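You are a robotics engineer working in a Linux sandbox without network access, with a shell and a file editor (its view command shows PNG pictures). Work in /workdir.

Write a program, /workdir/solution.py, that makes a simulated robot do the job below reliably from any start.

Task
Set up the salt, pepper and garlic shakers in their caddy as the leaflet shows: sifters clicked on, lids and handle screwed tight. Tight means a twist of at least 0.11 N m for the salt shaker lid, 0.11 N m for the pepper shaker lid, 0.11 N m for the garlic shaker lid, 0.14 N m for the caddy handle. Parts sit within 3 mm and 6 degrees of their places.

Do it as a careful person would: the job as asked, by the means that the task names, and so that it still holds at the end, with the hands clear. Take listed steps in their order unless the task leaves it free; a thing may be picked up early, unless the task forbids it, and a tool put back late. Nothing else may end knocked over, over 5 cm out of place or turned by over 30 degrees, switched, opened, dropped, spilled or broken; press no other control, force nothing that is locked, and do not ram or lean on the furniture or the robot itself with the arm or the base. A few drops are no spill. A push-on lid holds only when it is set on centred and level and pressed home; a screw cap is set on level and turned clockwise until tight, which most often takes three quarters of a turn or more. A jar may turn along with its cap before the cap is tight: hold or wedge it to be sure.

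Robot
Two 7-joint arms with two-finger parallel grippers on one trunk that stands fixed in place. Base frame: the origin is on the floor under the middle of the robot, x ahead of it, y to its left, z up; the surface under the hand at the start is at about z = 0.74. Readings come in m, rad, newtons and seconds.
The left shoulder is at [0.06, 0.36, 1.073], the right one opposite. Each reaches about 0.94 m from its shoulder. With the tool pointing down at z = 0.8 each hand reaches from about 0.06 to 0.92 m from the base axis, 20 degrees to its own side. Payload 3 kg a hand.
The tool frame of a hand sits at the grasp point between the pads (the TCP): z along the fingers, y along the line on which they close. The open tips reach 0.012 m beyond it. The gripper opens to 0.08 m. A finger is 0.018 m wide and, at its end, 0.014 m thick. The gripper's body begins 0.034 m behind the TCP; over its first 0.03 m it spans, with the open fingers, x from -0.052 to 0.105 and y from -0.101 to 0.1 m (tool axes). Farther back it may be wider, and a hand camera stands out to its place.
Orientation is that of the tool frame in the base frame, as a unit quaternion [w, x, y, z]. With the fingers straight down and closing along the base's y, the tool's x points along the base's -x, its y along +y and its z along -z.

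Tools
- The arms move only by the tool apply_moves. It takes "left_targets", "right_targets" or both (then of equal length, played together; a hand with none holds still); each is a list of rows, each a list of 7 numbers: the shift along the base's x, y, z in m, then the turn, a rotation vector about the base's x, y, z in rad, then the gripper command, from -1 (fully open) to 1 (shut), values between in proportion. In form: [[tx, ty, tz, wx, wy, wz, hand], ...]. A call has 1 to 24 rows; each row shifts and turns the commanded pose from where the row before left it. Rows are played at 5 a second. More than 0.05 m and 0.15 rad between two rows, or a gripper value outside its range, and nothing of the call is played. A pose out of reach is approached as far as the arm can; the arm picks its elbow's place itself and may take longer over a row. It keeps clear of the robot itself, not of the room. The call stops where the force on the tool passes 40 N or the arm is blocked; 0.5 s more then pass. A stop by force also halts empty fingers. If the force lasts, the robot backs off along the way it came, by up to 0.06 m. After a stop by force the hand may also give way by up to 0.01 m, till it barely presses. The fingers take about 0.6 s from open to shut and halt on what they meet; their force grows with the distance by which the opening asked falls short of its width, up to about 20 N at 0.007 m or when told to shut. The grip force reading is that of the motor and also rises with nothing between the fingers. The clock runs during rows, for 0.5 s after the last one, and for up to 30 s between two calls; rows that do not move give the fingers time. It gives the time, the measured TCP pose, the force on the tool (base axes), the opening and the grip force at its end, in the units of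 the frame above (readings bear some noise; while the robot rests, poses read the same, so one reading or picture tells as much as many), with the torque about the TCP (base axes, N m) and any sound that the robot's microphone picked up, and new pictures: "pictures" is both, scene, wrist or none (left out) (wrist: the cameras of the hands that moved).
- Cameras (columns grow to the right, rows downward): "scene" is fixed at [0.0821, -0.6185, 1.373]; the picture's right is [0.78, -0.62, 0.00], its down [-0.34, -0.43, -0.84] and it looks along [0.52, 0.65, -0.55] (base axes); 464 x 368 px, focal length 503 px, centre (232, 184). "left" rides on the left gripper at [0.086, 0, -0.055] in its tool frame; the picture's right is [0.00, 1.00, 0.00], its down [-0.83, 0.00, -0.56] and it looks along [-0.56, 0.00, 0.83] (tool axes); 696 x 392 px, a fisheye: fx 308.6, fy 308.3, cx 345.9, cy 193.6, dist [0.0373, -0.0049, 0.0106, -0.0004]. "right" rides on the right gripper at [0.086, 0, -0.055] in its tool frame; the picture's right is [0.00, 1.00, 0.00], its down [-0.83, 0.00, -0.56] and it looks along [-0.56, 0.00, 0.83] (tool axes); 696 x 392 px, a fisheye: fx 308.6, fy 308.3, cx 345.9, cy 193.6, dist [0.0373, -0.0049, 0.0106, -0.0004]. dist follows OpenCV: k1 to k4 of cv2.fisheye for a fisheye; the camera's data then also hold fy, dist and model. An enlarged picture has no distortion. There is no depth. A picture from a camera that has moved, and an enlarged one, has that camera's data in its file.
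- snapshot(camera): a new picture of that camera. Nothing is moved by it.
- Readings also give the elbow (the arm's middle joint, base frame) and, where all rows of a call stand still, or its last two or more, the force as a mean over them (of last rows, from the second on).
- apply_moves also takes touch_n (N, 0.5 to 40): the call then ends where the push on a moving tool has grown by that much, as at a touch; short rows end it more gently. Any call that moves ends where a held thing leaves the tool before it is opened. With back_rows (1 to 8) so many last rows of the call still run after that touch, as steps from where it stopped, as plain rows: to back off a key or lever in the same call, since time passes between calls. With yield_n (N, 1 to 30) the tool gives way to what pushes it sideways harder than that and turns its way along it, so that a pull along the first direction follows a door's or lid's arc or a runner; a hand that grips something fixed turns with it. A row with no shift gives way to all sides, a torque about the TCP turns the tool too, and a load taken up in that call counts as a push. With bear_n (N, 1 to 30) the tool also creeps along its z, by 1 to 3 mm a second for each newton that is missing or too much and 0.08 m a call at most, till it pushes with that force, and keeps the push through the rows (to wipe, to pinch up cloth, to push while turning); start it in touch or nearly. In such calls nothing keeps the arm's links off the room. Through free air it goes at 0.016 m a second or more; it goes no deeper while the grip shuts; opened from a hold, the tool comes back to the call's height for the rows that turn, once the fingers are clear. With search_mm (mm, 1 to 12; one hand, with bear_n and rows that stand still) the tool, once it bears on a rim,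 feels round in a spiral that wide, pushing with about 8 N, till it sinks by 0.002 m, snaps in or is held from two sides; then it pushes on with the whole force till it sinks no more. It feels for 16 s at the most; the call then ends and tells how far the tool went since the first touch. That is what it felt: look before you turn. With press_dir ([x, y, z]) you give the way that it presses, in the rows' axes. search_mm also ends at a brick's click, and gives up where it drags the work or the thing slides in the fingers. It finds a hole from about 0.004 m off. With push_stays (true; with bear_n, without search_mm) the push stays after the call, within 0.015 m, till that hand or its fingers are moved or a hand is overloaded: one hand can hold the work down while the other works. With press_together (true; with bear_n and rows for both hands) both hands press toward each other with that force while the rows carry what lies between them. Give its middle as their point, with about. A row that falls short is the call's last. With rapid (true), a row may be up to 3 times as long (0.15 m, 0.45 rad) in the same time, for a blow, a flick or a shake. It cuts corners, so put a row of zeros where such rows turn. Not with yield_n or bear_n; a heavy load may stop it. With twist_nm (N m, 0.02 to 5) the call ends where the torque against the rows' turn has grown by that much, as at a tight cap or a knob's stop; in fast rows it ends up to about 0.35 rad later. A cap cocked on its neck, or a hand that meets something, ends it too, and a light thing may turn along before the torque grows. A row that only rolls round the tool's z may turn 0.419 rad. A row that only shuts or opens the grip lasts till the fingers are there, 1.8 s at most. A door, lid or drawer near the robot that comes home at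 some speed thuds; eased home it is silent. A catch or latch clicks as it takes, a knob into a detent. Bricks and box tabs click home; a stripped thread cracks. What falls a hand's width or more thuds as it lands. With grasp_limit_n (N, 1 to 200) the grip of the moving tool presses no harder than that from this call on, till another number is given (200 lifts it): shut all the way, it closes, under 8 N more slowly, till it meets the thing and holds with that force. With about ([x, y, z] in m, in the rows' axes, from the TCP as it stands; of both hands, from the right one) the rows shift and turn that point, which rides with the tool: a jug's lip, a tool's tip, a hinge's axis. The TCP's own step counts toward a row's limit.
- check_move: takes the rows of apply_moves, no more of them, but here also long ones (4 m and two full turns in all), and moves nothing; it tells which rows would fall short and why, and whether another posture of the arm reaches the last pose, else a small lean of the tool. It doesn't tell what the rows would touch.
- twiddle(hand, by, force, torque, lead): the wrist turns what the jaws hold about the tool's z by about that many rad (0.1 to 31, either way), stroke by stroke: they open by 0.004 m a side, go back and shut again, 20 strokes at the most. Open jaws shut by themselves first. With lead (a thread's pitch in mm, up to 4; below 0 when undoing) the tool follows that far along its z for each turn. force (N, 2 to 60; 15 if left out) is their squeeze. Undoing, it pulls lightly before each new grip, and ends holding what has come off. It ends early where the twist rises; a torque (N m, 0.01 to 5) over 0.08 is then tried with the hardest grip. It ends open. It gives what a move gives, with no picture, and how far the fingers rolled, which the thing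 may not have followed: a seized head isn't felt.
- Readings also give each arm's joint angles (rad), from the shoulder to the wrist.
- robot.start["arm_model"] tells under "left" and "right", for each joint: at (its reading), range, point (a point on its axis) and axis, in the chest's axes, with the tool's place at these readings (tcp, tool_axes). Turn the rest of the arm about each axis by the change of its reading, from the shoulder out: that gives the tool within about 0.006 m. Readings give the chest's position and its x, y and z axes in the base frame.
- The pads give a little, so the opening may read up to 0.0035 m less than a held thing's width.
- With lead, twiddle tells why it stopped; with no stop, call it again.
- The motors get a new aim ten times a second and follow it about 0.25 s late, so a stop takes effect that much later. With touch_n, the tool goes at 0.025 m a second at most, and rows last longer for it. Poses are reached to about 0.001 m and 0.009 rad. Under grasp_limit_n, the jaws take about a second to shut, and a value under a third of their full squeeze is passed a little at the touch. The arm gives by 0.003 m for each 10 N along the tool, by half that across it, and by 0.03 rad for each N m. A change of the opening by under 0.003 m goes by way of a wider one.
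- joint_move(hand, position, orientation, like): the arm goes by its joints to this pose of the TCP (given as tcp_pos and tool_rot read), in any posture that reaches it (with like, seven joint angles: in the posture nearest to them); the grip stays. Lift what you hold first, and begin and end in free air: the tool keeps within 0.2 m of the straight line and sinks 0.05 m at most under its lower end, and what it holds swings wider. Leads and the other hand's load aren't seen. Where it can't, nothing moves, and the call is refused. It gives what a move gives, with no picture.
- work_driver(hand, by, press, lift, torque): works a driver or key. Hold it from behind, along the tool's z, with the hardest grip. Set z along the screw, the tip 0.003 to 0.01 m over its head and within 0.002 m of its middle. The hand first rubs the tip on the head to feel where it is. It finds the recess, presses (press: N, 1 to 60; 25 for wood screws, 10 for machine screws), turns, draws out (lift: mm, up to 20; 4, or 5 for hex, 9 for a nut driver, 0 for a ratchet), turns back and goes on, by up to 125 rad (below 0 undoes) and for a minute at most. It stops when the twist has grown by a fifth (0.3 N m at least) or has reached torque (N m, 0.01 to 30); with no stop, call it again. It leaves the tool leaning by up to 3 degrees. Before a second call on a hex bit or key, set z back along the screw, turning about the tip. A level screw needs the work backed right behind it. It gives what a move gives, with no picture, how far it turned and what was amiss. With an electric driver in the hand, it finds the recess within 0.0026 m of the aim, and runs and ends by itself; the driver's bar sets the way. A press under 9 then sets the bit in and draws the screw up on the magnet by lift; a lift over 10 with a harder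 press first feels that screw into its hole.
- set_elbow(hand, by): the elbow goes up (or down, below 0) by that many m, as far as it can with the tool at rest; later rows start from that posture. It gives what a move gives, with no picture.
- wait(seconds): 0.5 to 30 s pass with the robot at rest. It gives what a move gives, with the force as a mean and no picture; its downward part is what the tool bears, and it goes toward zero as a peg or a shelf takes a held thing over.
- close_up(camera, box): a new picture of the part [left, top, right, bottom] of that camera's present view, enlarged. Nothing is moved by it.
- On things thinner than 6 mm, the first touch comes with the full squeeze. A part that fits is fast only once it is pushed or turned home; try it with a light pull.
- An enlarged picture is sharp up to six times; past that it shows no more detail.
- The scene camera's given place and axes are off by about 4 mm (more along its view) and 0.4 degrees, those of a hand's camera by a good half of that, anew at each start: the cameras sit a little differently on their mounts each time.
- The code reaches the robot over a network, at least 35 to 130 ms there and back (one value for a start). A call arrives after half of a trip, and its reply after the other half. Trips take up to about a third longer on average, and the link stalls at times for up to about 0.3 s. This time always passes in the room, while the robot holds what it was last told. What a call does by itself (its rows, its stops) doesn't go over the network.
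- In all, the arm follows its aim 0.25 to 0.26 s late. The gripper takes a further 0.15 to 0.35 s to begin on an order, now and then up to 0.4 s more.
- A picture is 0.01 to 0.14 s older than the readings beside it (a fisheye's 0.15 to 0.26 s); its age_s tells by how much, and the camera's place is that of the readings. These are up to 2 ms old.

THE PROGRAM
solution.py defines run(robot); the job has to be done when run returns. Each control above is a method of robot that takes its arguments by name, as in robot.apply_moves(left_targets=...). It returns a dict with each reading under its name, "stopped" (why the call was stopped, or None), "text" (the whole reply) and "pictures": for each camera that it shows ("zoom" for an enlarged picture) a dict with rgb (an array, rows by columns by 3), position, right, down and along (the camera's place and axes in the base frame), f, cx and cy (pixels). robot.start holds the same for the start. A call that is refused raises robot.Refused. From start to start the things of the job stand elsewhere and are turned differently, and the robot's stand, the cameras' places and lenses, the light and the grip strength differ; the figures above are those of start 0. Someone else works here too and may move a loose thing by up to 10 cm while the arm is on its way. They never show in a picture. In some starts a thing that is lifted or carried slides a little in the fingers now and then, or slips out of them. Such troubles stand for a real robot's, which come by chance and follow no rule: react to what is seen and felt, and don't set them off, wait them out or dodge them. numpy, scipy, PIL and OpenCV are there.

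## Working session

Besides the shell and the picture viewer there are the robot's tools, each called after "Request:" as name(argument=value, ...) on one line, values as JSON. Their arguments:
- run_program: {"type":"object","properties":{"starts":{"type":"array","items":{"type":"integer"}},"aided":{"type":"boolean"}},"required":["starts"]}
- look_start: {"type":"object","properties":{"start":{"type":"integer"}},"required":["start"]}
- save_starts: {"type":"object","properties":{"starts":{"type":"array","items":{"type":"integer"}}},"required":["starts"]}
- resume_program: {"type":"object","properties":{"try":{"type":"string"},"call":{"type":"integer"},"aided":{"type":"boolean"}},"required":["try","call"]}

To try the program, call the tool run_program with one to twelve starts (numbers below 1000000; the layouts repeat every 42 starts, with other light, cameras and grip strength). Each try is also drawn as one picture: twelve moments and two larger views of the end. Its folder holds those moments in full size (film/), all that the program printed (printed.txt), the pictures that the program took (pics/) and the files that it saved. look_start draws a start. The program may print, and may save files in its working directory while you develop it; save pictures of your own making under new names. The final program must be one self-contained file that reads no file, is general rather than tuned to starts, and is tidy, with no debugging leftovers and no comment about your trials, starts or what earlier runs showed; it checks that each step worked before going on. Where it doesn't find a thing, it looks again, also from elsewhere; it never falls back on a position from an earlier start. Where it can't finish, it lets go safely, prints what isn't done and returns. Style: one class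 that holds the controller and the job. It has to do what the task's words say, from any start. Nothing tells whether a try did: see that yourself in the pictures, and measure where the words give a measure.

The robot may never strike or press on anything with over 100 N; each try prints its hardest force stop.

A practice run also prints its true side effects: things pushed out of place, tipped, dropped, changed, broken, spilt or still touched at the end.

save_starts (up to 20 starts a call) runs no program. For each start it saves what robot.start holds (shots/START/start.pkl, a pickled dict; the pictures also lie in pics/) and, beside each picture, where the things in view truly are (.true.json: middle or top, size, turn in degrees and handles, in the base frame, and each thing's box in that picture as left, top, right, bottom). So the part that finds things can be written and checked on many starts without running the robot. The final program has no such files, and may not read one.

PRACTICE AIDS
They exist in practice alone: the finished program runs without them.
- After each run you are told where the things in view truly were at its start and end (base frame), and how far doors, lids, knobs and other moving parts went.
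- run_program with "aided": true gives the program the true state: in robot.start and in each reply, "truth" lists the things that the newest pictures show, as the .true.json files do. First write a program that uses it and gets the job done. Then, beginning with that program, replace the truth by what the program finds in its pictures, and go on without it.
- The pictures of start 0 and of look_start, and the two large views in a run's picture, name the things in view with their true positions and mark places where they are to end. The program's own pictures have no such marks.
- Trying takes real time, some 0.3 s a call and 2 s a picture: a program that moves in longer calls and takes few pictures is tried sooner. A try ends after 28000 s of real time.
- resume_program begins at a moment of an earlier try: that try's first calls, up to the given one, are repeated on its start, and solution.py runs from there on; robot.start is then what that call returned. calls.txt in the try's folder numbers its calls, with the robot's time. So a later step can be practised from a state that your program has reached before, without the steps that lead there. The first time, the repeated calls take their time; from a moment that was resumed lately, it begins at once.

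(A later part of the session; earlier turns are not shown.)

```bash
cd /workdir && cat src/p3_survey.py src/p4_arm.py
```

```text
# ---------------------------------------------------------------- the table from above

CELL = 0.0025
CORNER = np.array([0.15, -0.7])
GRID = CORNER + CELL * np.stack(np.meshgrid(np.arange(400), np.arange(560), indexing='ij'), -1)


def cells(points):
    return np.clip(np.round((points[..., :2] - CORNER) / CELL).astype(int), 0, np.array(GRID.shape[:2]) - 1)


def from_above(views, images, z, stride=1):
    """Each view's image laid onto the plane at height z, and how far each cell of it can be trusted."""
    grid = GRID[::stride, ::stride]
    points = np.dstack([grid, np.full(grid.shape[:2], z)])
    layers, weights = [], []
    for view, image in zip(views, images):
        layers.append(sample(image, project(view, points)))
        weights.append(shows(view, points) * unit(view.eye - points)[..., 2] ** 3)
    return np.array(layers), np.array(weights, 'f4')


def blend(layers, weights):
    return (layers * weights).sum(0) / (weights.sum(0) + 0.02)


def along_lines(image, lines, angle, cell=CELL):
    """For each cell, the image's mean over line segments (mm) turned by angle and moved there."""
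    points = np.vstack([np.linspace(a, b, int(np.linalg.norm(np.subtract(a, b))) + 1) for a, b in lines])
    steps = np.round(points @ turn(UP * angle)[:2, :2].T * MM / cell).astype(int)
    half = np.abs(steps).max(0)
    kernel = np.zeros(2 * half + 1, 'f4')
    np.add.at(kernel, tuple((steps + half).T), 1 / len(steps))
    return cv2.filter2D(image.astype('f4'), -1, kernel, borderType=cv2.BORDER_CONSTANT)


def strongest(scores, angles, level=TABLE):
    """The best of a stack of score maps, one for each angle, and the pose that it stands for."""
    k, i, j = np.unravel_index(np.argmax(scores), np.shape(scores))
    return scores[k][i, j], frame(turn(UP * angles[k]), [*GRID[i, j], level])


def find_leaflet(views):
    """The leaflet's blocks, from the line on which its white sheet meets the table."""
    white = []
    for view in views:
        a, b, light = chroma(view.rgb)
        white.append(((np.hypot(a, b) < 0.15) & (light > np.median(light) - 0.5)).astype('f4'))
    paper = blend(*from_above(views, white, TABLE))
    angles = np.radians(np.arange(-30, 31, 1.5))
    sheet = [((x, -205), (x, 205)) for x in (4, 10)]
    around = [((x, -205), (x, 205)) for x in (-4, -10)] + [((4, y), (12, y)) for y in range(-260, 261) if abs(y) > 230]
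    score, pose = strongest([along_lines(paper, sheet, a) - along_lines(paper, around, a) for a in angles], angles)
    if score < 0.3:
        return []
    wedge = [(x, y, z) for x, z in ((-2, 0), (133, 266), (200, 266), (200, 0)) for y in (-211, 211)]
    return [place(pose, np.array(wedge) * MM)]


def find_boards(views):
    """The blocks of the two boards and of the rails at their far ends."""
    layers, weights = from_above(views, [chroma(view.rgb)[2] for view in views], TABLE + BOARD)
    slopes = np.array([np.gradient(layer) for layer in layers])
    angles = np.radians(np.arange(-24, 25, 1.5))
    sharp = []
    for angle in angles:
        turned_slopes = np.einsum('ab,vahw->bvhw', turn(UP * angle)[:2, :2].astype('f4'), slopes)
        ridge = np.abs(turned_slopes) - np.abs(turned_slopes[::-1])
        sharp.append([blend(np.clip(part / 0.05, 0, 1), weights) for part in ridge])
    slabs, rails, free = [], [], 1
    for half in (100, 65):
        scores = [free * (along_lines(across, [((x, -half), (x, half)) for x in (-135, 135)], angle) * half
                          + along_lines(along, [((-135, y), (135, y)) for y in (-half, half)], angle) * 135)
                  for angle, (across, along) in zip(angles, sharp)]
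        score, pose = strongest(scores, angles)
        if score > 0.3 * (135 + half):
            slabs.append(place(pose, box((-135, 135), (-half, half), (0, 9))))
            rails.append(place(pose, box((122, 136), (-half, half), (0, 39))))
            if half == 100:
                rails.append(place(pose, drum(4, 0, 19) + [0.075, -0.072, 0]))
            free = np.linalg.norm(GRID - pose[:2, 3], axis=2) > 0.2
    return slabs, rails


def cloth_heights(views):
    """How high the towel and the shirt may reach over each cell, carved from their silhouettes."""
    masks = []
    for view in views:
        a, b, _ = chroma(view.rgb)
        cloth = ((a < -0.15) & (np.abs(b) < 0.16)) | ((a > 0.31) & (b < -0.42))
        cloth = cv2.morphologyEx(cv2.medianBlur(cloth.astype('u1'), 3), cv2.MORPH_CLOSE, np.ones((7, 7)))
        masks.append(cloth.astype('f4'))
    heights, solid = 0, True
    for z in np.arange(0.005, 0.11, 0.01):
        solid = solid & (blend(*from_above(views, masks, TABLE + z, 2)) > (0.5 if z < 0.01 else 0.8))
        if z < 0.01:
            _, labels, stats, _ = cv2.connectedComponentsWithStats(solid.astype('u1'))
            solid &= stats[labels, cv2.CC_STAT_AREA] * (2 * CELL) ** 2 > 0.002
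        heights = heights + 0.01 * solid
    return TABLE + np.kron(heights, np.ones((2, 2)))


# ---------------------------------------------------------------- finding parts

def patches(view, colour):
    """The middles and the long axes' ends of the patches of a colour, in pixels."""
    mask = (tints(view.rgb)[..., colour] > 0.3) & view.mask
    contours, _ = cv2.findContours(mask.astype('u1'), cv2.RETR_EXTERNAL, cv2.CHAIN_APPROX_NONE)
    return [cv2.convexHull(contour)[:, 0].astype(float) for contour in contours if cv2.contourArea(contour) > 20]


def footprint(view, hull, z):
    """The middle, long direction, length and width of a patch that lies at height z."""
    centre, size, degrees = cv2.minAreaRect((on_level(view, hull, z)[:, :2] / MM).astype('f4'))
    angle = np.radians(degrees + 90 * (size[1] > size[0]))
    return np.array([*centre, z / MM]) * MM, angle, max(size) * MM, min(size) * MM


def through(pose, point, target):
    """The pose, shifted so that its own point comes to lie at target."""
    return moved(pose, target - place(pose, point))


def colour_seeds(view, kind, colour):
    """Rough poses of a part, one or more for each patch of its colour."""
    seeds = []
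    if kind == 'caddy':
        for spice in SPICES:
            tag = np.array([POCKET[spice][0] / MM, *np.add(TAG.low, TAG.high) / 2]) * MM
            for hull in patches(view, COLOUR[spice]):
                centre, angle, length, _ = footprint(view, hull, TABLE + tag[2])
                if 0.045 < length < 0.08:
                    seeds += [through(frame(turn(UP * (angle + flip))), tag, centre) for flip in (0, np.pi)]
        return seeds
    for hull in patches(view, colour):
        if kind == 'jar':
            band = np.array([0, -LABEL.plane, (LABEL.band + LABEL.top) / 2]) * MM
            for pitch in np.radians([0, -22, 18, -90]):
                lying = resting(kind, frame(turn([pitch, 0, 0])), TABLE + 0.003)
                centre, angle, length, width = footprint(view, hull, place(lying, band)[2])
                for flip in (0, np.pi):
                    pose = through(frame(turn(UP * (angle + flip))) @ lying, band, centre)
                    if 0.022 < length < 0.06 and width < 0.03 and local(pose, view.eye)[1] < -0.03:
                        seeds.append(pose)
        else:
            centre, _, length, width = footprint(view, hull, TABLE + 0.004 + HEIGHT[kind] * 0.6)
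            if 0.025 < length < 0.085 and width > 0.014:
                seeds.append(through(np.eye(4), UP * HEIGHT[kind] * 0.6, centre))
    return seeds


def brownness(view):
    """How much each pixel views like the handle's dark wood beside the table's."""
    a, b, light = chroma(view.rgb)
    size = 2 * int(view.focal[0] / 10) + 1
    around = cv2.medianBlur(np.clip(light * 45, 0, 255).astype('u1'), size) / 45
    warm = np.clip((a - 0.12) / 0.08, 0, 1) * np.clip((0.7 - a) / 0.1, 0, 1) * np.clip((-b - 0.08) / 0.08, 0, 1)
    return (warm * np.clip((around - light) / 0.6 + (a + b + 0.06) / 0.25, 0, 1)).astype('f4')


def handle_seeds(views, count=4):
    """Rough poses of the handle: brown columns and brown bars on the table."""
    images = [brownness(view) for view in views]
    levels = [blend(*from_above(views, images, TABLE + z, 2)) for z in np.arange(0.018, 0.12, 0.02)]
    angles = np.arange(12) * np.pi / 12
    ridge = lambda image: image - cv2.blur(image, (11, 11))
    scores = [np.mean([ridge(level) for level in levels], 0)]
    scores += [along_lines(ridge(levels[0]), [((-50, 0), (50, 0))], angle, 2 * CELL) for angle in angles]
    seeds = []
    for stack in (np.array(scores[:1]), np.array(scores[1:])):
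        for _ in range(count):
            k, i, j = np.unravel_index(stack.argmax(), stack.shape)
            spot = np.array([*GRID[2 * i, 2 * j], TABLE + 0.002])
            stack[:, max(i - 5, 0):i + 6, max(j - 5, 0):j + 6] = -1
            if len(stack) == 1:
                seeds.append(frame(position=spot))
                continue
            for flip, shift in product((0, np.pi), (0.048, 0.06, 0.072)):
                pose = frame(turn(UP * (angles[k] + flip)) @ turn([0, np.pi / 2, 0]))
                seeds.append(through(pose, UP * shift, spot + UP * 0.013))
    return seeds



def upside_down(kind, pose):
    """The pose turned over, so that the part's outline stays much as it was."""
    pivot = (LABEL.band + LABEL.top) / 2 * MM if kind == 'jar' else HEIGHT[kind] / 2
    return turned(pose, pose[:3, 0] * np.pi, place(pose, UP * pivot))


def greyness(views, pose):
    """The share of a jar's faces, below their coloured bands, that shows as paper or salt or pepper."""
    face = box(np.linspace(-16, 16, 7), [-LABEL.plane], np.linspace(10, 52, 12))
    grey = [0]
    for view in views:
        for quarter in facing_quarters(local(pose, view.eye), 0.4):
            points = place(pose, face @ quarter.T)
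            a, b, _ = chroma(sample(view.rgb, project(view, points)[None])[0])
            grey += list(np.hypot(a, b)[shows(view, points)] < 0.13)
    return np.mean(grey)


def hover(kind, pose):
    """How far a part's lowest point lies outside the range of the table's and the boards' tops."""
    lowest = TABLE + pose[2, 3] - resting(kind, pose)[2, 3]
    return max(TABLE - lowest, lowest - TABLE - BOARD, 0)


def alike(kind, a, b):
    axis = 0 if kind == 'caddy' else 2
    return np.linalg.norm(middle(kind, a) - middle(kind, b)) < 0.004 and a[:3, axis] @ b[:3, axis] > 0.99


def best_fit(views, part, seeds, reaches, others):
    """The fits of a part from each of the seeds, as pairs of a score and a pose, the best first."""
    found, tried = [], []
    spread = LEVEL if part.kind == 'caddy' else LOOSE
    for seed in seeds:
        if any(alike(part.kind, seed, pose) for pose in tried):
            continue
        pose, support = fit(views, part.kind, part.colour, seed, reaches, others, spread)
        if part.kind == 'jar' and abs(pose[2, 2]) < 0.6 and support > 0.2:
            pose = max(pose, upside_down('jar', pose), key=lambda option: greyness(views, option))
        tried += [seed, pose]
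        found.append((support * np.interp(hover(part.kind, pose), [0.004, 0.015], [1, 0.6]), pose))
    return sorted(found, key=lambda entry: -entry[0])


def variants(kind, pose):
    """The pose and those that an outline may be mistaken for."""
    if kind not in ('sifter', 'lid'):
        return [pose]
    level = through(np.eye(4), UP * HEIGHT[kind] / 2, middle(kind, pose))
    return [pose, level] + [turned(level, 0.45 * axis, middle(kind, pose)) for axis in ring(5)]


def search(views, parts, known, leaflet, others):
    """Finds parts in wide views, away from the known ones. Returns triples of score, part and pose."""
    def vacant(kind, pose):
        centre = middle(kind, pose)
        return (0.25 < centre[0] < 1.05 and abs(centre[1]) < 0.66 and gaps(leaflet, centre)[0] > 0.005
                and gaps(taken, centre).min() > 0.002)

    taken, options, found = solids(known), [], []
    for part in parts:
        if part.kind == 'handle':
            seeds = handle_seeds(views)
        else:
            seeds = [seed for view in views for seed in colour_seeds(view, part.kind, part.colour)]
        reaches = (8, 6, 4, 3, 2, 1.5)
        fits = best_fit(views, part, [seed for seed in seeds if vacant(part.kind, seed)], reaches, others)
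        again = [option for _, pose in fits[:6] for option in variants(part.kind, pose)]
        fits += best_fit(views, part, again, reaches[2:], others)
        options += [(score, part, pose) for score, pose in fits if score > 0.25]
    for score, part, pose in sorted(options, key=lambda option: -option[0] - (option[1].kind == 'caddy')):
        if all(part is not other for _, other, _ in found) and vacant(part.kind, pose):
            found.append((score, part, pose))
            known = known + [place(pose, block) for block in blocks(part.kind)]
            taken = solids(known)
    return found


# ---------------------------------------------------------------- the arms

DOWN = np.diag([-1.0, 1.0, -1.0])
REACH = 0.715
TWIST = 2.72


def tool(position, yaw=0.0, lean=0.0):
    """A tool pose. At yaw 0 the camera is on the robot's side; a positive lean lifts it."""
    return frame(turn(UP * yaw) @ DOWN @ turn([0, lean, 0]), position)


def leaning(pose):
    return np.pi - tilt(pose)


def backed(pose, distance):
    return moved(pose, -distance * pose[:3, 2])


def raised(pose, z):
    return moved(pose, UP * max(z - pose[2, 3], 0))


def shoulder(hand):
    return np.array([0.06, 0.36 * SIDE[hand], 1.073])


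def wrist(hand, pose):
    """The wrist's centre, which sits off the tool's axis on the side of the shoulder."""
    on_axis = place(pose, -0.207 * UP)
    toward = shoulder(hand) - on_axis
    return on_axis + 0.088 * unit(toward - pose[:3, 2] * (toward @ pose[:3, 2]))


def stretch(hand, pose):
    return np.linalg.norm(wrist(hand, pose) - shoulder(hand))


def twist(hand, pose):
    """About how far the last joint is turned from the middle of its range."""
    x, y, _ = local(pose, shoulder(hand))
    return wrap(np.arctan2(y, x) + SIDE[hand] * np.pi / 4)


def posture(hand, pose):
    """A tool pose as its position, its lean, and its yaw as the last joint's range allows it."""
    lean = swing(-UP, pose[:3, 2])
    upright = turn(-lean) @ pose[:3, :3] @ DOWN
    x, y, _ = pose[:3, 3] - shoulder(hand)
    expected = np.arctan2(y, x) - SIDE[hand] * np.pi / 4 + twist(hand, pose)
    return np.r_[pose[:3, 3], lean, expected + wrap(np.arctan2(upright[1, 0], upright[0, 0]) - expected)]


def path(hand, start, goal, step):
    """Poses a row apart, from start to goal, that stay within the arm's reach and twist."""
    a, b = posture(hand, start), posture(hand, goal)
    count = int(np.ceil(max(np.linalg.norm((b - a)[:3]) / step, np.linalg.norm((b - a)[3:]) / 0.13, 1e-6)))
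    poses = []
    for p in np.linspace(a, b, count + 1)[1:]:
        pose = frame(turn(p[3:6]) @ turn(UP * p[6]) @ DOWN, p[:3])
        excess = max(stretch(hand, pose) - REACH - 0.001, 0)
        poses.append(moved(pose, excess * unit((shoulder(hand) - p[:3]) * [1, 1, 0])))
    return poses


def skin(block, spacing):
    """Points on the faces of a block with eight corners."""
    corners = block.reshape(2, 2, 2, 3)
    sizes = [np.linalg.norm(block[k] - block[0]) for k in (4, 2, 1)]
    steps = np.array(list(product(*(np.linspace(0, 1, int(size / spacing) + 2) for size in sizes))))
    steps = steps[(steps % 1 == 0).any(1)]
    return np.einsum('na,nb,nc,abcd->nd', *np.stack([1 - steps.T, steps.T], -1), corners)


@cache
def hand_points(opening):
    """Points on the hand, those on the pads first."""
    spacings = (8, 8, 12, 12, 17, 15, 15, 20, 40)
    return np.vstack([skin(block, spacing * MM) for block, spacing in zip(gripper_blocks(opening), spacings)])


PAD_POINTS = 2 * len(skin(gripper_blocks(0)[0], 8 * MM))
WRIST_POINTS = 0.075 * np.vstack([-UP, *(ring(12) * np.cos(a) - UP * np.sin(a) for a in (0, 0.45, 0.9))])


def grasp_heights(kind, lean):
    """Where along a part's axis it may be grasped at this lean to that axis, each with a cost."""
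    tips = np.sign(np.cos(lean)) * (12.5 * abs(np.cos(lean)) + 9 * abs(np.sin(lean)))
    if kind == 'jar':
        return [(0.065, 0)] if np.cos(lean) > 0.8 else [(0.065, 0), (0.046, 0), (0.028, 0.3)]
    if kind == 'handle':
        return [(0.1085, 0)] if np.cos(lean) > 0.5 else [(0.1085, 0.5), (0.06, 0)]
    if abs(np.cos(lean)) < 0.4:
        return [(HEIGHT[kind] / 2, 0)]
    clearances = {'sifter': [(2, 0), (4, 2.5)], 'lid': [(5, 0), (14, 1.5)]}[kind]
    return [((tips + clear * np.sign(tips)) * MM + HEIGHT[kind] * (tips < 0), cost) for clear, cost in clearances]
```

```bash
cd /workdir && sed -n 1,330p src/p5_job.py
```

```text
# ---------------------------------------------------------------- the job

OPEN, SHUT = 0.08, 0.0
CRUISE = TABLE + 0.155      # the hand and its load cross the table above this height
WIDTH = {'jar': 0.046, 'sifter': 0.035, 'lid': 0.043, 'handle': 0.030}
OVERLAP = {'jar': 0.0285, 'sifter': 0.0085, 'lid': 0.018, 'handle': 0.010}   # of a part with its seat
THREAD = {'lid': SimpleNamespace(lead=3.0, travel=0.0044, torque=0.2),
          'handle': SimpleNamespace(lead=1.25, travel=0.0035, torque=0.24)}
# Where the left hand looks over the table from, as x, y, z, yaw and lean; the right hand mirrors it.
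LOOKOUTS = [[(0.42, 0.32, 1.05, 0, 0.2), (0.62, 0.35, 1.04, -1.1, 0.15), (0.62, 0.19, 1.03, 0.5, 0.3)],
            [(0.70, 0.22, 1.0, 0, -0.1), (0.45, 0.19, 1.0, 1.2, 0.1), (0.32, 0.19, 1.05, -0.5, -0.2)]]
PARKED = (0.40, 0.52, 1.05, 0, 0)
CLOSE_REACHES = (4, 3, 2, 1.2, 0.8, 0.5, 0.4)


def own_side(hand, x, y, z, yaw, lean):
    return tool((x, y * SIDE[hand], z), yaw * SIDE[hand], lean)


def differ(a, b):
    """The distance and the angle between two poses."""
    return np.linalg.norm(a[:3, 3] - b[:3, 3]), np.linalg.norm(turn_vector(a[:3, :3].T @ b[:3, :3]))


def spins(kind, pose):
    """The poses that look the same as this one."""
    count = 4 if kind == 'jar' else 36
    return [pose @ frame(turn(UP * k * 2 * np.pi / count)) for k in range(count)]


def squared(kind, pose):
    """The pose of a round part, spun until its y is level."""
    if kind not in PROFILE or abs(pose[2, 2]) > 0.9999:
        return pose
    return pose @ frame(turn(UP * np.arctan2(pose[2, 1], pose[2, 0])))


def levelled(pose, about):
    return turned(pose, swing(pose[:3, 2], UP), about)


class Job:
    """The controller and the job. A step that goes wrong raises RuntimeError and is tried anew."""

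    def __init__(self, robot):
        self.robot = robot
        self.readings = robot.start
        self.grip = dict.fromkeys(SIDE, OPEN)
        self.cameras = {}
        self.slabs, self.rails, self.leaflet, self.cloth = [], [], [], None
        self.held = None
        self.shunned = []
        self.caddy = self.part('caddy', 'caddy')
        jars = [self.part(f'{spice} shaker', 'jar', COLOUR[spice], self.caddy, POCKET[spice]) for spice in SPICES]
        sifters = [self.part(f'{spice} sifter', 'sifter', jar.colour, jar, UP * 0.0835)
                   for spice, jar in zip(SPICES, jars)]
        lids = [self.part(f'{spice} shaker lid', 'lid', jar.colour, jar, UP * 0.0762)
                for spice, jar in zip(SPICES, jars)]
        handle = self.part('caddy handle', 'handle', DARK, self.caddy, STUD + UP * THREAD['handle'].travel)
        self.steps = jars + sifters + lids + [handle]
        self.parts = [self.caddy] + self.steps

    @staticmethod
    def part(name, kind, colour=DARK, base=None, seat=None):
        return SimpleNamespace(name=name, kind=kind, colour=colour, base=base, seat=seat,
                               pose=None, lost=True, mounted=False, fast=False)

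    # ------------------------------------------------------------ moving

    def tcp(self, hand):
        w, *xyz = self.readings[f'{hand}_tool_rot']
        return frame(Rotation.from_quat([*xyz, w]).as_matrix(), self.readings[f'{hand}_tcp_pos'])

    def opening(self, hand):
        return self.readings[f'{hand}_opening']

    def note(self, reply):
        """Takes in a reply's readings and follows what is held."""
        self.readings = reply
        if self.held:
            hand, part = self.held.hand, self.held.part
            part.pose = self.tcp(hand) @ self.held.pose
            if self.opening(hand) < 0.008 or 'left the' in (reply['stopped'] or ''):
                self.held, part.lost = None, True
                raise RuntimeError(f'the {part.name} slipped out of the fingers')
        return reply

    def move(self, ways, step=0.04, rest=0, **options):
        """Takes each hand through its list of poses. Returns why the move stopped early, or None."""
        rows = {}
        for hand, way in ways.items():
            poses = [self.tcp(hand)]
            for goal in way:
                poses += path(hand, poses[-1], goal, step)
            rows[hand] = [[*(b[:3, 3] - a[:3, 3]), *turn_vector(b[:3, :3] @ a[:3, :3].T)]
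                          for a, b in zip(poses, poses[1:])]
        count = max(map(len, rows.values())) + rest
        targets = {f'{hand}_targets': [[*map(float, row), 1 - 2 * self.grip[hand] / OPEN]
                                       for row in own + [[0] * 6] * (count - len(own))]
                   for hand, own in rows.items()}
        for first in range(0, count, 24):
            batch = {name: own[first:first + 24] for name, own in targets.items()}
            stopped = self.note(self.robot.apply_moves(**batch, **options))['stopped']
            if stopped:
                return stopped
        return None

    def go(self, hand, *way, **options):
        """A move that has to arrive."""
        stopped = self.move({hand: way}, **options)
        distance, angle = differ(self.tcp(hand), way[-1])
        if stopped or distance > 0.02 or angle > 0.06:
            self.shunned.append((hand, way[-1]))
            raise RuntimeError(f'the {hand} hand did not arrive: {stopped}')

    def set_grip(self, hand, opening):
        self.grip[hand] = opening
        self.move({hand: []}, rest=1)

    def cruising(self, hand, *poses):
        """The height of the TCP at which the hand and its load, turned as in any of poses, clear everything."""
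        points = np.vstack(gripper_blocks(OPEN))
        if self.held and self.held.hand == hand:
            points = np.vstack([points, place(self.held.pose, np.vstack(blocks(self.held.part.kind)))])
        return CRUISE - min((points @ pose[2, :3]).min() for pose in poses)

    def way_to(self, hand, goal):
        """Poses that lead up and across to the goal, raised to the cruising height."""
        start = self.tcp(hand)
        z = self.cruising(hand, start, *path(hand, start, goal, 1))
        return [raised(start, z), raised(goal, z), raised(goal, self.cruising(hand, goal))]

    def come_over(self, hand, goal):
        """Brings a hand to rest above a pose, with the other one out of its way."""
        other = next(name for name in SIDE if name != hand)
        parked = own_side(other, *PARKED)
        if differ(self.tcp(other), parked)[0] > 0.03:
            self.move({other: self.way_to(other, parked)})
        self.go(hand, *self.way_to(hand, goal), rest=2)

    # ------------------------------------------------------------ looking

    def view(self, hand, picture):
        tcp, camera = self.tcp(hand), self.cameras[hand]
        fingers = [place(tcp, block) for block in gripper_blocks(self.opening(hand))[:5]]
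        return make_view(picture, camera.gains, tcp @ camera.mount, fingers)

    def wide_view(self, hand):
        return self.view(hand, self.robot.snapshot(camera=hand)['pictures'][hand])

    def close_view(self, hand, *parts):
        lens = self.cameras[hand].lens
        lens.pose = self.tcp(hand) @ self.cameras[hand].mount
        pixels = project(lens, np.vstack([block for part in parts for block in self.blocks_of(part)]))
        size = np.array(lens.mask.shape[::-1])
        half = int(np.clip(np.ptp(pixels, axis=0).max() / 2 + 15, 50, size[1] / 2 - 1))
        centre = np.clip((pixels.min(0) + pixels.max(0)) / 2, half, size - half).astype(int)
        reply = self.robot.close_up(camera=hand, box=[*map(int, centre - half), *map(int, centre + half)])
        return self.view(hand, reply['pictures']['zoom'])

    def calibrate(self, hand, pictures):
        """Finds a camera's colour cast from the wood, and its mount from the open fingers' pads."""
        gains = white_balance(pictures)
        views = [make_view(picture, gains, MOUNT) for picture in pictures]
        pads, support = fit(views, 'pads', DARK, np.eye(4), (5, 4, 3, 2, 1, 0.7, 0.5, 0.5), spread=[0.002] * 6)
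        mount = np.linalg.inv(pads) @ MOUNT if support > 0.4 else MOUNT
        self.cameras[hand] = SimpleNamespace(gains=gains, mount=mount, lens=views[0])

    def survey(self, lookouts):
        """Looks over the table with both hands and finds all loose things."""
        self.grip = dict.fromkeys(SIDE, OPEN)
        shots = []
        for lookout in lookouts:
            self.move({hand: self.way_to(hand, own_side(hand, *lookout)) for hand in SIDE}, rest=3)
            shots += [(hand, self.readings, self.robot.snapshot(camera=hand)['pictures'][hand]) for hand in SIDE]
        for hand in SIDE.keys() - self.cameras.keys():
            self.calibrate(hand, [picture for name, _, picture in shots if name == hand])
        views = []
        for hand, self.readings, picture in shots:
            views.append(self.view(hand, picture))
        if self.cloth is None:
            self.leaflet = find_leaflet(views)
            self.slabs, self.rails = find_boards(views)
            self.cloth = cloth_heights(views)
        self.find(views, [part for part in self.parts if not part.mounted], 0.3)

    def find(self, views, parts, least):
        """Seeks parts in wide views, and takes what is found with more than the least support."""
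        placed = [part for part in self.parts if not part.lost and not any(self.rests_on(part, p) for p in parts)]
        known = [block for part in placed for block in self.blocks_of(part)]
        others = solids(self.leaflet + self.rails + known)
        for support, part, pose in search(views, parts, known, solids(self.leaflet), others):
            if support > least:
                self.update(part, self.settled(part, pose, 0.17, 0.005))

    def glance(self, hand):
        """Checks the loose things in a hand's wide view, and follows those that have moved."""
        view = self.wide_view(hand)
        doubtful = []
        for part in self.parts:
            if part.mounted or (self.held and self.held.part is part):
                continue
            if part.lost or (shows(view, middle(part.kind, part.pose)) and fit(
                    [view], part.kind, part.colour, part.pose, (3, 2, 1.5), self.hiding(part))[1] < 0.25):
                doubtful.append(part)
        if doubtful:
            self.find([view], doubtful, 0.42)

    def inspect(self, part, views):
        """Measures a loose part in close views."""
        support, pose = best_fit(views, part, variants(part.kind, part.pose), (8, 6, *CLOSE_REACHES),
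                                 self.hiding(part))[0]
        if support < 0.35:
            part.lost = True
            raise RuntimeError(f'the {part.name} is not where it was')
        self.update(part, self.settled(part, pose, 0.08, 0.003))

    def measure(self, part, view):
        """Measures the caddy, or a shaker in it, in a close view."""
        spread = LEVEL if part is self.caddy else (0.003, 0.003, 0.002, 0.004, 0.004, 0.1)
        start = levelled(part.pose, middle(part.kind, part.pose))
        pose, support = fit([view], part.kind, part.colour, start, CLOSE_REACHES, self.hiding(part), spread)
        if support < 0.3:
            self.caddy.lost = True
            raise RuntimeError(f'the {part.name} is not where it was')
        self.update(part, pose)

    def measure_held(self):
        """Measures how the held part sits in the fingers."""
        hand, part = self.held.hand, self.held.part
        view, tcp = self.close_view(hand, part), self.tcp(hand)
        spread = (0.005, 0.002, 0.005, 0.05, 0.2, 0.05)
        seeds = [turned(part.pose, tcp[:3, 1] * angle, tcp[:3, 3]) for angle in (0, -0.2, 0.2)]
        pose, support = max((fit([view], part.kind, part.colour, seed, (8, 6, *CLOSE_REACHES), spread=spread,
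                                 axes=tcp[:3, :3]) for seed in seeds), key=lambda result: result[1])
        if support < 0.3:
            raise RuntimeError(f'the {part.name} is not seen in the fingers')
        part.pose, self.held.pose = pose, np.linalg.inv(tcp) @ pose

    # ------------------------------------------------------------ what is where

    def rests_on(self, part, base):
        return part is base or (part.mounted and self.rests_on(part.base, base))

    def settled(self, part, pose, angle, distance):
        """The pose, or one within angle and distance of it in which the part rests flat on the table or a board."""
        centre = middle(part.kind, pose)
        flat = pose
        for axis in pose[:3, :3].T if part.kind == 'jar' else pose[:3, 2:].T:
            if abs(axis[2]) > np.cos(angle):
                flat = turned(pose, swing(axis, UP * np.sign(axis[2])), centre)
        if part.kind != 'jar' and abs(pose[2, 2]) < np.sin(angle):
            flat = turned(pose, swing(pose[:3, 2], unit(pose[:3, 2] * [1, 1, 0])), centre)
        options = [resting(part.kind, squared(part.kind, flat), level) for level in (TABLE, TABLE + BOARD)]
        near = [option for option in options if abs(middle(part.kind, option)[2] - centre[2]) < distance]
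        return near[0] if near and flat is not pose else pose

    def update(self, base, pose):
        """Gives a part a new pose; what is mounted on it goes along."""
        for part in self.parts:
            if part is not base and self.rests_on(part, base):
                part.pose = pose @ np.linalg.inv(base.pose) @ part.pose
        base.pose, base.lost = pose, False

    @staticmethod
    def blocks_of(part):
        return [] if part.pose is None else [place(part.pose, block) for block in blocks(part.kind)]

    def around(self, part):
        """The blocks of everything but this part, the boards and the table."""
        return self.leaflet + self.rails + [block for other in self.parts if other is not part
                                            for block in self.blocks_of(other)]

    def hiding(self, part):
        return solids(self.around(part))

    def seat(self, part):
        """The pose of a part that has been set on its base, but not yet screwed."""
        position = place(part.base.pose, part.seat)
        return frame(levelled(part.base.pose, position)[:3, :3], position)

    def misfit(self, part):
        """How far a part is beside its seat, how far above it, and how much it leans."""
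        offset = middle(part.kind, part.pose) - middle(part.kind, self.seat(part))
        return np.hypot(*offset[:2]), offset[2], tilt(part.pose)

    # ------------------------------------------------------------ planning

    def room(self, part, near):
        """The solids near a point. Those that the fingers have to come close to count for less."""
        floor = [box((0, 2000), (-1000, 1000), (0, TABLE / MM))] + self.slabs
        if not self.held and np.linalg.norm(near - middle(part.kind, part.pose)) < 0.001:
            floor += self.blocks_of(part)
        things = self.leaflet + [block for block in self.around(part)
                                 if np.linalg.norm(block.mean(0)[:2] - near[:2]) < 0.36]
        room = solids(floor + things)
        room.margins = np.array([0.0015] * len(floor) + [0.005] * len(things))
        return room

    def cost(self, hand, poses, opening, room):
        """How bad a hand's poses are: near the arm's limits, near things, in cloth, or tried in vain."""
        lean, wound = leaning(poses[0]), abs(twist(hand, poses[0]))
        spans = [stretch(hand, pose) for pose in poses]
        if lean > 0.95 or wound > TWIST or max(spans) > REACH or min(spans) < 0.27:
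            return np.inf
        points = np.array([np.vstack([place(pose, hand_points(opening)), wrist(hand, pose) + WRIST_POINTS])
                           for pose in poses])
        gap = gaps(room, points).min((0, 1))
        rows, columns = np.moveaxis(cells(points), -1, 0)
        sunk = np.where(self.cloth[rows, columns] > TABLE, self.cloth[rows, columns] - points[..., 2], 0).clip(0)
        vain = sum(name == hand and np.less(differ(raised(pose, 2), raised(poses[0], 2)), (0.06, 0.4)).all()
                   for name, pose in self.shunned)
        return (4 * np.exp(-gap.clip(0) / room.margins).sum() + 4000 * (-gap).clip(0).sum()
                + 200 * sunk[:, :PAD_POINTS].max() + 150 * sunk.max() + 3 * vain + 0.02 * wound ** 4 + lean ** 2
                + np.interp(max(spans), [0.27, 0.4, 0.6, 0.69, REACH], [2, 0, 0, 0.4, 1.5]))

    def grasp_cost(self, hand, part, pose, grasp, room):
        """The cost of a grasp (the tool's pose in the part's frame), with that of a blocked view."""
        tcp = pose @ grasp
        cost = self.cost(hand, [backed(tcp, d) for d in (0, 0.025, 0.07)], self.jaws(part), room)
        if np.isfinite(cost):
            eye = place(backed(tcp, 0.07), MOUNT[:3, 3])
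            cost += 4 * hidden(room.hiding, eye, place(pose, np.vstack(blocks(part.kind)))).mean()
        return cost

    @staticmethod
    def jaws(part):
        return WIDTH[part.kind] + 0.009
```

```bash
cd /workdir && sed -n 331,700p src/p5_job.py; cat dev/trace.py; cat build.sh
```

```text
    def best_release(self, hand, part, grasp, goals):
        """The cost and the tool pose for putting a part down at the best of goals, with this grasp."""
        options = [(extra + self.cost(hand, [pose @ grasp], self.jaws(part), room), pose @ grasp)
                   for extra, room, poses in goals for pose in poses]
        return min(options, key=lambda option: option[0], default=(np.inf, None))

    def seat_goals(self, part):
        seat = self.seat(part)
        return [(0, self.room(part, seat[:3, 3]), spins(part.kind, seat))]

    def free_spots(self, part, radius):
        """A few places on the bare table, far from other things and near the caddy."""
        spots = box(np.arange(380, 760, 20), np.arange(-460, 461, 20), [TABLE / MM])
        bare = cv2.distanceTransform((self.cloth <= TABLE).astype('u1'), cv2.DIST_L2, 3) * CELL
        free = np.minimum(gaps(solids(self.slabs + self.around(part)), spots + UP * 0.004).min(1),
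                          bare[tuple(cells(spots).T)])
        merit = free.clip(0, 0.1) - 0.1 * np.linalg.norm(spots - self.caddy.pose[:3, 3], axis=1)
        chosen = []
        for k in np.argsort(-merit):
            if free[k] > radius and all(np.linalg.norm(spots[k] - spot) > 0.09 for spot in chosen):
                chosen.append(spots[k])
        return chosen[:5]

    def standing_goals(self, part):
        return [(0, self.room(part, spot), spins('lid', frame(position=spot))[::3])
                for spot in self.free_spots(part, 0.045)]

    def lying_goals(self, part):
        """Places to lay a part down at, each with the cost of the grasp that would stand it up there."""
        goals = []
        lying = squared(part.kind, part.pose)
        lying = turned(lying, swing(lying[:3, 2], unit(lying[:3, 2] * [1, 1, 0])), lying[:3, 3])
        upward = max(spins(part.kind, lying), key=lambda pose: pose[2, 0])
        lying = turned(lying, swing(upward[:3, 0], UP), lying[:3, 3])
        for spot in self.free_spots(part, HEIGHT[part.kind] / 2 + 0.015):
            room = self.room(part, spot)
            room.hiding = self.hiding(part)
            for heading in np.arange(8) * np.pi / 4:
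                pose = frame(turn(UP * heading)) @ lying
                pose = resting(part.kind, through(pose, UP * HEIGHT[part.kind] / 2, spot))
                grasp = tool(UP * grasp_heights(part.kind, 0.9)[0][0], 0, -0.9)
                grasps = [np.linalg.inv(pose) @ option @ grasp for option in spins(part.kind, pose)]
                extra = min(self.grasp_cost(hand, part, pose, option, room) for hand in SIDE for option in grasps)
                goals += [(extra, room, [pose])] * bool(extra < 8)
        return goals

    def plan(self, part):
        """The best hand and grasp for a loose part, and the method that gives the goals to take it to."""
        part.pose = squared(part.kind, part.pose)
        room = self.room(part, middle(part.kind, part.pose))
        room.hiding = self.hiding(part)
        leans = sorted(np.radians(np.arange(-172.5, 181, 7.5)), key=abs)
        routes = [(0, self.seat_goals), (4, self.standing_goals)]
        if abs(part.pose[2, 2]) < 0.7:
            routes.append((9, self.lying_goals))
        best, picks = (np.inf, None, None, None), {}
        for detour, route in routes:
            goals = route(part) if detour < best[0] else []
            for lean, hand in product(leans if goals else [], SIDE):
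                bias = detour + (0.5 + (14 if route == self.seat_goals else 1) * min(lean ** 2, 1)) * (lean != 0)
                for height, extra in grasp_heights(part.kind, lean) if bias < best[0] else []:
                    if (lean, hand, height) not in picks:
                        picks[lean, hand, height] = sorted(
                            ((self.grasp_cost(hand, part, part.pose, spin @ tool(UP * height, 0, lean), room), k)
                             for k, spin in enumerate(spins(part.kind, np.eye(4)))))
                    for cost, k in picks[lean, hand, height][:2 if route == self.lying_goals else 1]:
                        if bias + extra + cost < best[0]:
                            grasp = spins(part.kind, np.eye(4))[k] @ tool(UP * height, 0, lean)
                            total = bias + extra + cost + self.best_release(hand, part, grasp, goals)[0]
                            if total < best[0]:
                                best = (total, hand, grasp, route)
        if best[0] > 45:
            raise RuntimeError(f'there is no way to grasp the {part.name}')
        return best[1:]

    # ------------------------------------------------------------ steps

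    def pick(self, part):
        """Looks at a loose part, grasps it and lifts it. Returns the method that gives its goals."""
        hand, grasp, route = self.plan(part)
        for _ in range(4):
            self.grip[hand] = self.jaws(part)
            self.come_over(hand, backed(part.pose @ grasp, 0.07))
            before = part.pose
            self.glance(hand)
            views = [self.close_view(hand, part)]
            self.inspect(part, views)
            if np.less(differ(before, part.pose), (0.004, 0.12)).all():
                break
            hand, grasp, route = self.plan(part)
        self.go(hand, backed(part.pose @ grasp, 0.07), rest=2)
        self.inspect(part, views + [self.close_view(hand, part)])
        self.reach_for(hand, part, part.pose @ grasp)
        self.set_grip(hand, SHUT)
        if not 0.012 < self.opening(hand) < WIDTH[part.kind] + 0.003:
            self.shunned.append((hand, self.tcp(hand)))
            raise RuntimeError(f'the fingers did not close on the {part.name}')
        self.held = SimpleNamespace(hand=hand, part=part, pose=np.linalg.inv(self.tcp(hand)) @ part.pose)
        self.go(hand, moved(self.tcp(hand), UP * 0.03), step=0.015)
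        return route

    def reach_for(self, hand, part, tcp):
        """Slides the open fingers along a part until they are at tcp."""
        for way in ([backed(tcp, 0.06), backed(tcp, 0.008)], [tcp]):
            stopped = self.move({hand: way}, touch_n=5)
            if stopped and differ(self.tcp(hand), tcp)[0] > 0.003:
                self.shunned.append((hand, tcp))
                raise RuntimeError(f'the fingers met something beside the {part.name}')

    def put(self, route):
        """Takes the held part to the best of its goals and lets it go there."""
        hand, part = self.held.hand, self.held.part
        seating = route == self.seat_goals
        release = None
        for _ in range(6):
            if release is None:
                cost, release = self.best_release(hand, part, np.linalg.inv(self.held.pose), route(part))
                if cost > 30:
                    raise RuntimeError(f'there is no room to put the {part.name} down')
                goal = release @ self.held.pose
                self.come_over(hand, release)
            self.glance(hand)
            self.measure_held()
            if seating:
                self.measure(part.base, self.close_view(hand, part.base))
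                goal = min(spins(part.kind, self.seat(part)), key=lambda pose: differ(pose, goal)[1])
            corrected = goal @ np.linalg.inv(self.held.pose)
            if not np.less(differ(corrected, release), (0.012, 0.2)).all():
                release = None
            elif self.lower(hand, part, corrected, OVERLAP[part.kind] * seating):
                self.let_go()
                return
            else:
                self.go(hand, raised(self.tcp(hand), self.cruising(hand, corrected)), rest=2)
        raise RuntimeError(f'the {part.name} does not go into its place')

    def lower(self, hand, part, release, overlap):
        """Lowers the held part until it bears. Tells whether it came down all the way."""
        near = moved(release, UP * (overlap + 0.006))
        self.go(hand, raised(release, self.tcp(hand)[2, 3]), moved(near, UP * 0.01), step=0.03)
        self.move({hand: [near]}, touch_n=4)
        self.move({hand: [moved(release, UP * (overlap + 0.003)), moved(release, UP * -0.004)]}, touch_n=3.5)
        short = self.tcp(hand)[2, 3] - release[2, 3]
        if part.kind == 'sifter' and short < overlap - 0.001:
            self.move({hand: [moved(self.tcp(hand), UP * -(short + 0.004))]}, touch_n=12)
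            short = self.tcp(hand)[2, 3] - release[2, 3]
        return short < 0.003 or not overlap

    def let_go(self):
        hand, part = self.held.hand, self.held.part
        self.held = None
        self.set_grip(hand, self.jaws(part))
        self.rise(hand)

    def rise(self, hand):
        tcp = self.tcp(hand)
        self.move({hand: [raised(moved(tcp, UP * 0.055), self.cruising(hand, tcp))]}, step=0.025, rest=2)

    def check_seated(self, hand, part):
        """Looks at a part on its base, and notes whether it sits there."""
        view = self.close_view(hand, part, *[part.base] * (part.base is not self.caddy))
        if part.base is not self.caddy:
            self.measure(part.base, view)
        pose, support = fit([view], part.kind, part.colour, part.pose, CLOSE_REACHES, self.hiding(part),
                            (0.004, 0.004, 0.004, 0.05, 0.05, 0.1))
        part.mounted = False
        if support < 0.3:
            part.lost = True
            raise RuntimeError(f'the {part.name} is not where it was put')
        part.pose = pose
        beside, above, lean = self.misfit(part)
        part.mounted = beside < 0.004 and -0.007 < above < 0.0025 and lean < 0.1

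    def carry(self, part):
        route = self.pick(part)
        hand = self.held.hand
        self.put(route)
        if route == self.seat_goals:
            self.check_seated(hand, part)
            part.fast = part.mounted and part.kind not in THREAD

    def tighten(self, part):
        """Turns a lid or the handle, which sits on its thread, until it is tight."""
        thread = THREAD[part.kind]
        grasp = tool(UP * grasp_heights(part.kind, 0)[0][0])
        room = self.room(part, middle(part.kind, part.pose))
        upright = lambda: moved(self.seat(part), UP * np.clip(self.misfit(part)[1], -thread.travel, 0))
        cost, hand, k = min((self.cost(hand, [pose @ grasp], self.jaws(part), room), hand, k)
                            for hand in SIDE for k, pose in enumerate(spins(part.kind, upright())))
        if not np.isfinite(cost):
            raise RuntimeError(f'the {part.name} is out of reach')
        self.grip[hand] = self.jaws(part)
        self.come_over(hand, backed(spins(part.kind, upright())[k] @ grasp, 0.06))
        self.glance(hand)
        self.measure(part.base, self.close_view(hand, part.base))
        self.reach_for(hand, part, spins(part.kind, upright())[k] @ grasp)
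        for _ in range(3):
            reply = self.note(self.robot.twiddle(hand=hand, by=12, force=15, torque=thread.torque, lead=thread.lead))
            if reply['stopped']:
                break
        self.rise(hand)
        part.pose = moved(self.seat(part), UP * -thread.travel / 2)
        self.check_seated(hand, part)
        part.fast = (part.mounted and 'torque asked for' in (reply['stopped'] or '')
                     and self.misfit(part)[1] < -thread.travel / 2)

    def look_for(self, part):
        """Looks for a part from above its last place, and then from all round."""
        if part.pose is not None:
            x, y, _ = middle(part.kind, part.pose)
            hand = 'left' if y > 0 else 'right'
            self.come_over(hand, tool((np.clip(x - 0.08, 0.35, 0.68), y, TABLE + 0.26)))
            self.glance(hand)
        for lookouts in LOOKOUTS:
            if part.lost:
                self.survey(lookouts)
        if part.lost:
            raise RuntimeError(f'the {part.name} is nowhere to be seen')

    def withdraw(self):
        """After a setback: puts down what is held and takes the hands up."""
        try:
            if self.held:
                self.rise(self.held.hand)
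                self.put(self.standing_goals)
        except RuntimeError:
            if self.held:
                hand = self.held.hand
                self.move({hand: [moved(self.tcp(hand), UP * -0.25)]}, touch_n=3)
                self.held.part.lost = True
                self.let_go()
        for hand in SIDE:
            tcp = self.tcp(hand)
            if self.grip[hand] == SHUT:
                self.set_grip(hand, min(self.opening(hand) + 0.012, OPEN))
            if tcp[2, 3] < self.cruising(hand, tcp) - 0.005:
                self.move({hand: [backed(tcp, 0.04)]}, step=0.02)
                self.rise(hand)

    def install(self, part):
        """Gets a part into its place and fast there. Returns what stood in the way, or None."""
        trouble = 'it did not come right'
        for _ in range(12):
            try:
                if self.caddy.lost:
                    self.look_for(self.caddy)
                if part.lost:
                    self.look_for(part)
                if part.mounted:
                    self.tighten(part)
                else:
                    self.carry(part)
                if part.fast:
                    return None
            except (RuntimeError, self.robot.Refused) as setback:
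                trouble = str(setback)
                self.withdraw()
        return trouble

    def run(self):
        self.survey(LOOKOUTS[0])
        for index, part in enumerate(self.steps):
            trouble = self.install(part)
            if trouble:
                print(f'Stopped at the {part.name}: {trouble}.')
                print('Not done:', ', '.join(step.name for step in self.steps[index:]))
                break
        else:
            print('The shakers are in the caddy, the sifters are on, and the lids and the handle are tight.')
        self.move({hand: self.way_to(hand, own_side(hand, *PARKED)) for hand in SIDE})


def run(robot):
    Job(robot).run()


# ======== development trace (not part of the final program)
import pickle, time, traceback
np.set_printoptions(precision=4, suppress=True, linewidth=250)
_F = open('log.txt', 'w'); _T = {}; _V = []; _N = [0]; _J = [None]
def _p(*a): print(*a, file=_F, flush=True)
def _mm(v): return '(' + ' '.join('%.1f' % (x * 1e3) for x in v) + ')'
class _Robot:
    def __init__(s, r):
        s._r = r; s.start = r.start; s.Refused = r.Refused; s.t = r.start['time_s']
        for t in r.start.get('truth') or []: _T[t['name']] = t
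    def __getattr__(s, n):
        def call(**k):
            r = getattr(s._r, n)(**k); _N[0] += 1
            for t in r.get('truth') or []: _T[t['name']] = dict(t, call=_N[0])
            s.t = r.get('time_s', s.t)
            ex = [l[:90] for l in r['text'].split('\n') if l.startswith(('heard', 'fingers rolled', 'strokes'))]
            if n not in ('snapshot', 'close_up'):
                hs = [k['hand']] if 'hand' in k else [h for h in SIDE if h + '_targets' in k]
                if r['stopped'] or ex or 'touch_n' in k or n != 'apply_moves':
                    h = hs[0]; _p(f"   #{_N[0]} [{s.t:.0f}] {n[:7]} {h} p{r[h+'_tcp_pos']} F{r[h+'_force']} M{r[h+'_ft_torque']} w{r[h+'_opening']}", (r['stopped'] or '').split(';')[0][:150].replace('the force on the tool changed by as much as was asked', 'touch'), *ex)
            return r
        return call
def _err(part):
    t = _T.get({'caddy': 'iron caddy'}.get(part.name, part.name))
    if part.pose is None: return 'none'
    out = f"at{_mm(middle(part.kind, part.pose))} t{np.degrees(tilt(part.pose)):.1f}"
    if t and t.get('call', 0) >= _N[0] - 2: out += f" ERR{_mm(middle(part.kind, part.pose) - t['centre'])} tt{t['tilt']} ty{t['yaw']}"
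    return out
_last = []
_fit0 = fit
def fit(*a, **k):
    r = _fit0(*a, **k); _last.append(r[1]); return r
def _wrap(name, after=None, before=None):
    f = getattr(Job, name)
    def g(s, *a, **k):
        if before: _p(f"#{_N[0]} [{s.robot.t:.0f}] {name}", before(s, *a))
        t0 = time.process_time(); n0 = len(_last)
        try: r = f(s, *a, **k)
        except RuntimeError as e:
            if not getattr(e, 'seen', 0): e.seen = 1; _p(f"!! #{_N[0]} [{s.robot.t:.0f}] {name}: {e}", 'best %.2f' % max(_last[n0:] + [0]))
            raise
        if after:
            o = after(s, r, *a)
            if o: _p(f"  #{_N[0]} {name}", o, 's%.2f' % max(_last[n0:]) if _last[n0:] else '', '%.1fs' % (time.process_time() - t0) if time.process_time() - t0 > 1 else '')
        return r
    setattr(Job, name, g)
def _plan(s, r, part):
    T = part.pose @ r[1]
    return f"{r[0]} {r[2].__name__} h{r[1][2,3]*1e3:.1f} lam{np.degrees(np.arctan2(-r[1][2,0], -r[1][2,2])):.0f} lean{np.degrees(leaning(T)):.0f} tw{twist(r[0],T):.2f} st{stretch(r[0],T):.3f}"
_wrap('install', before=lambda s, p: '======== ' + p.name)
_wrap('survey', after=lambda s, r, l: '\n' + '\n'.join(f"      {p.name} {'LOST' if p.lost else ''} {_err(p)}" for p in s.parts if not p.mounted))
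_wrap('plan', after=_plan)
_wrap('inspect', after=lambda s, r, p, v: _err(p))
_wrap('measure', after=lambda s, r, p, v: p.name + ' ' + _err(p))
_wrap('measure_held', after=lambda s, r: f"{_err(s.held.part)} tcp-in-part{_mm(np.linalg.inv(s.held.pose)[:3,3])} axis{s.held.pose[:3,2]}")
_wrap('check_seated', after=lambda s, r, h, p: f"{_err(p)} misfit{_mm(s.misfit(p)[:2])} {p.mounted}")
_wrap('lower', after=lambda s, r, h, p, rel, o: f"{r} off{_mm(s.tcp(h)[:3,3]-rel[:3,3])}")
_wrap('reach_for', after=lambda s, r, h, p, T: f"off{_mm(s.tcp(h)[:3,3]-T[:3,3])}")
_wrap('set_grip', after=lambda s, r, h, o: f"{s.opening(h)}" if o == 0 else '')
_wrap('find', after=lambda s, r, v, ps, l: len(v) == 1 and '; '.join(f"{p.name} {'LOST' if p.lost else ''} {_err(p)}" for p in ps))
for _n in ('go', 'put', 'pick', 'tighten', 'look_for'): _wrap(_n)
_view0 = Job.view
def _view(s, hand, picture):
    v = _view0(s, hand, picture)
    _V.append(dict(call=_N[0], hand=hand, tcp=s.tcp(hand), opening=s.opening(hand), mount=s.cameras[hand].mount, gains=s.cameras[hand].gains,
                   pic={k: x for k, x in picture.items() if k != 'rgb'}, parts={p.name: p.pose for p in s.parts}, truth=dict(_T)))
    return v
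Job.view = _view
def run(robot):
    job = Job(_Robot(robot)); t0 = time.time()
    try:
        globals().get('experiment', Job.run)(job)
    except Exception:
        _p(traceback.format_exc()); print(traceback.format_exc()[-600:])
    _p('end', job.robot.t, 'cpu %.0f' % time.process_time(), 'wall %.0f' % (time.time() - t0))
    pickle.dump(dict(views=_V, furniture=(job.slabs, job.rails, job.leaflet, job.cloth), cameras={h: (c.gains, c.mount) for h, c in job.cameras.items()}), open('log.pkl', 'wb'))
#!/bin/bash
# build.sh [final | extra files...]
cd /workdir
if [ "$1" = final ]; then cat src/p*.py > solution.py; else cat src/p*.py dev/trace.py "$@" > solution.py; fi
python -c "import ast;ast.parse(open('solution.py').read())" && wc -l solution.py
```

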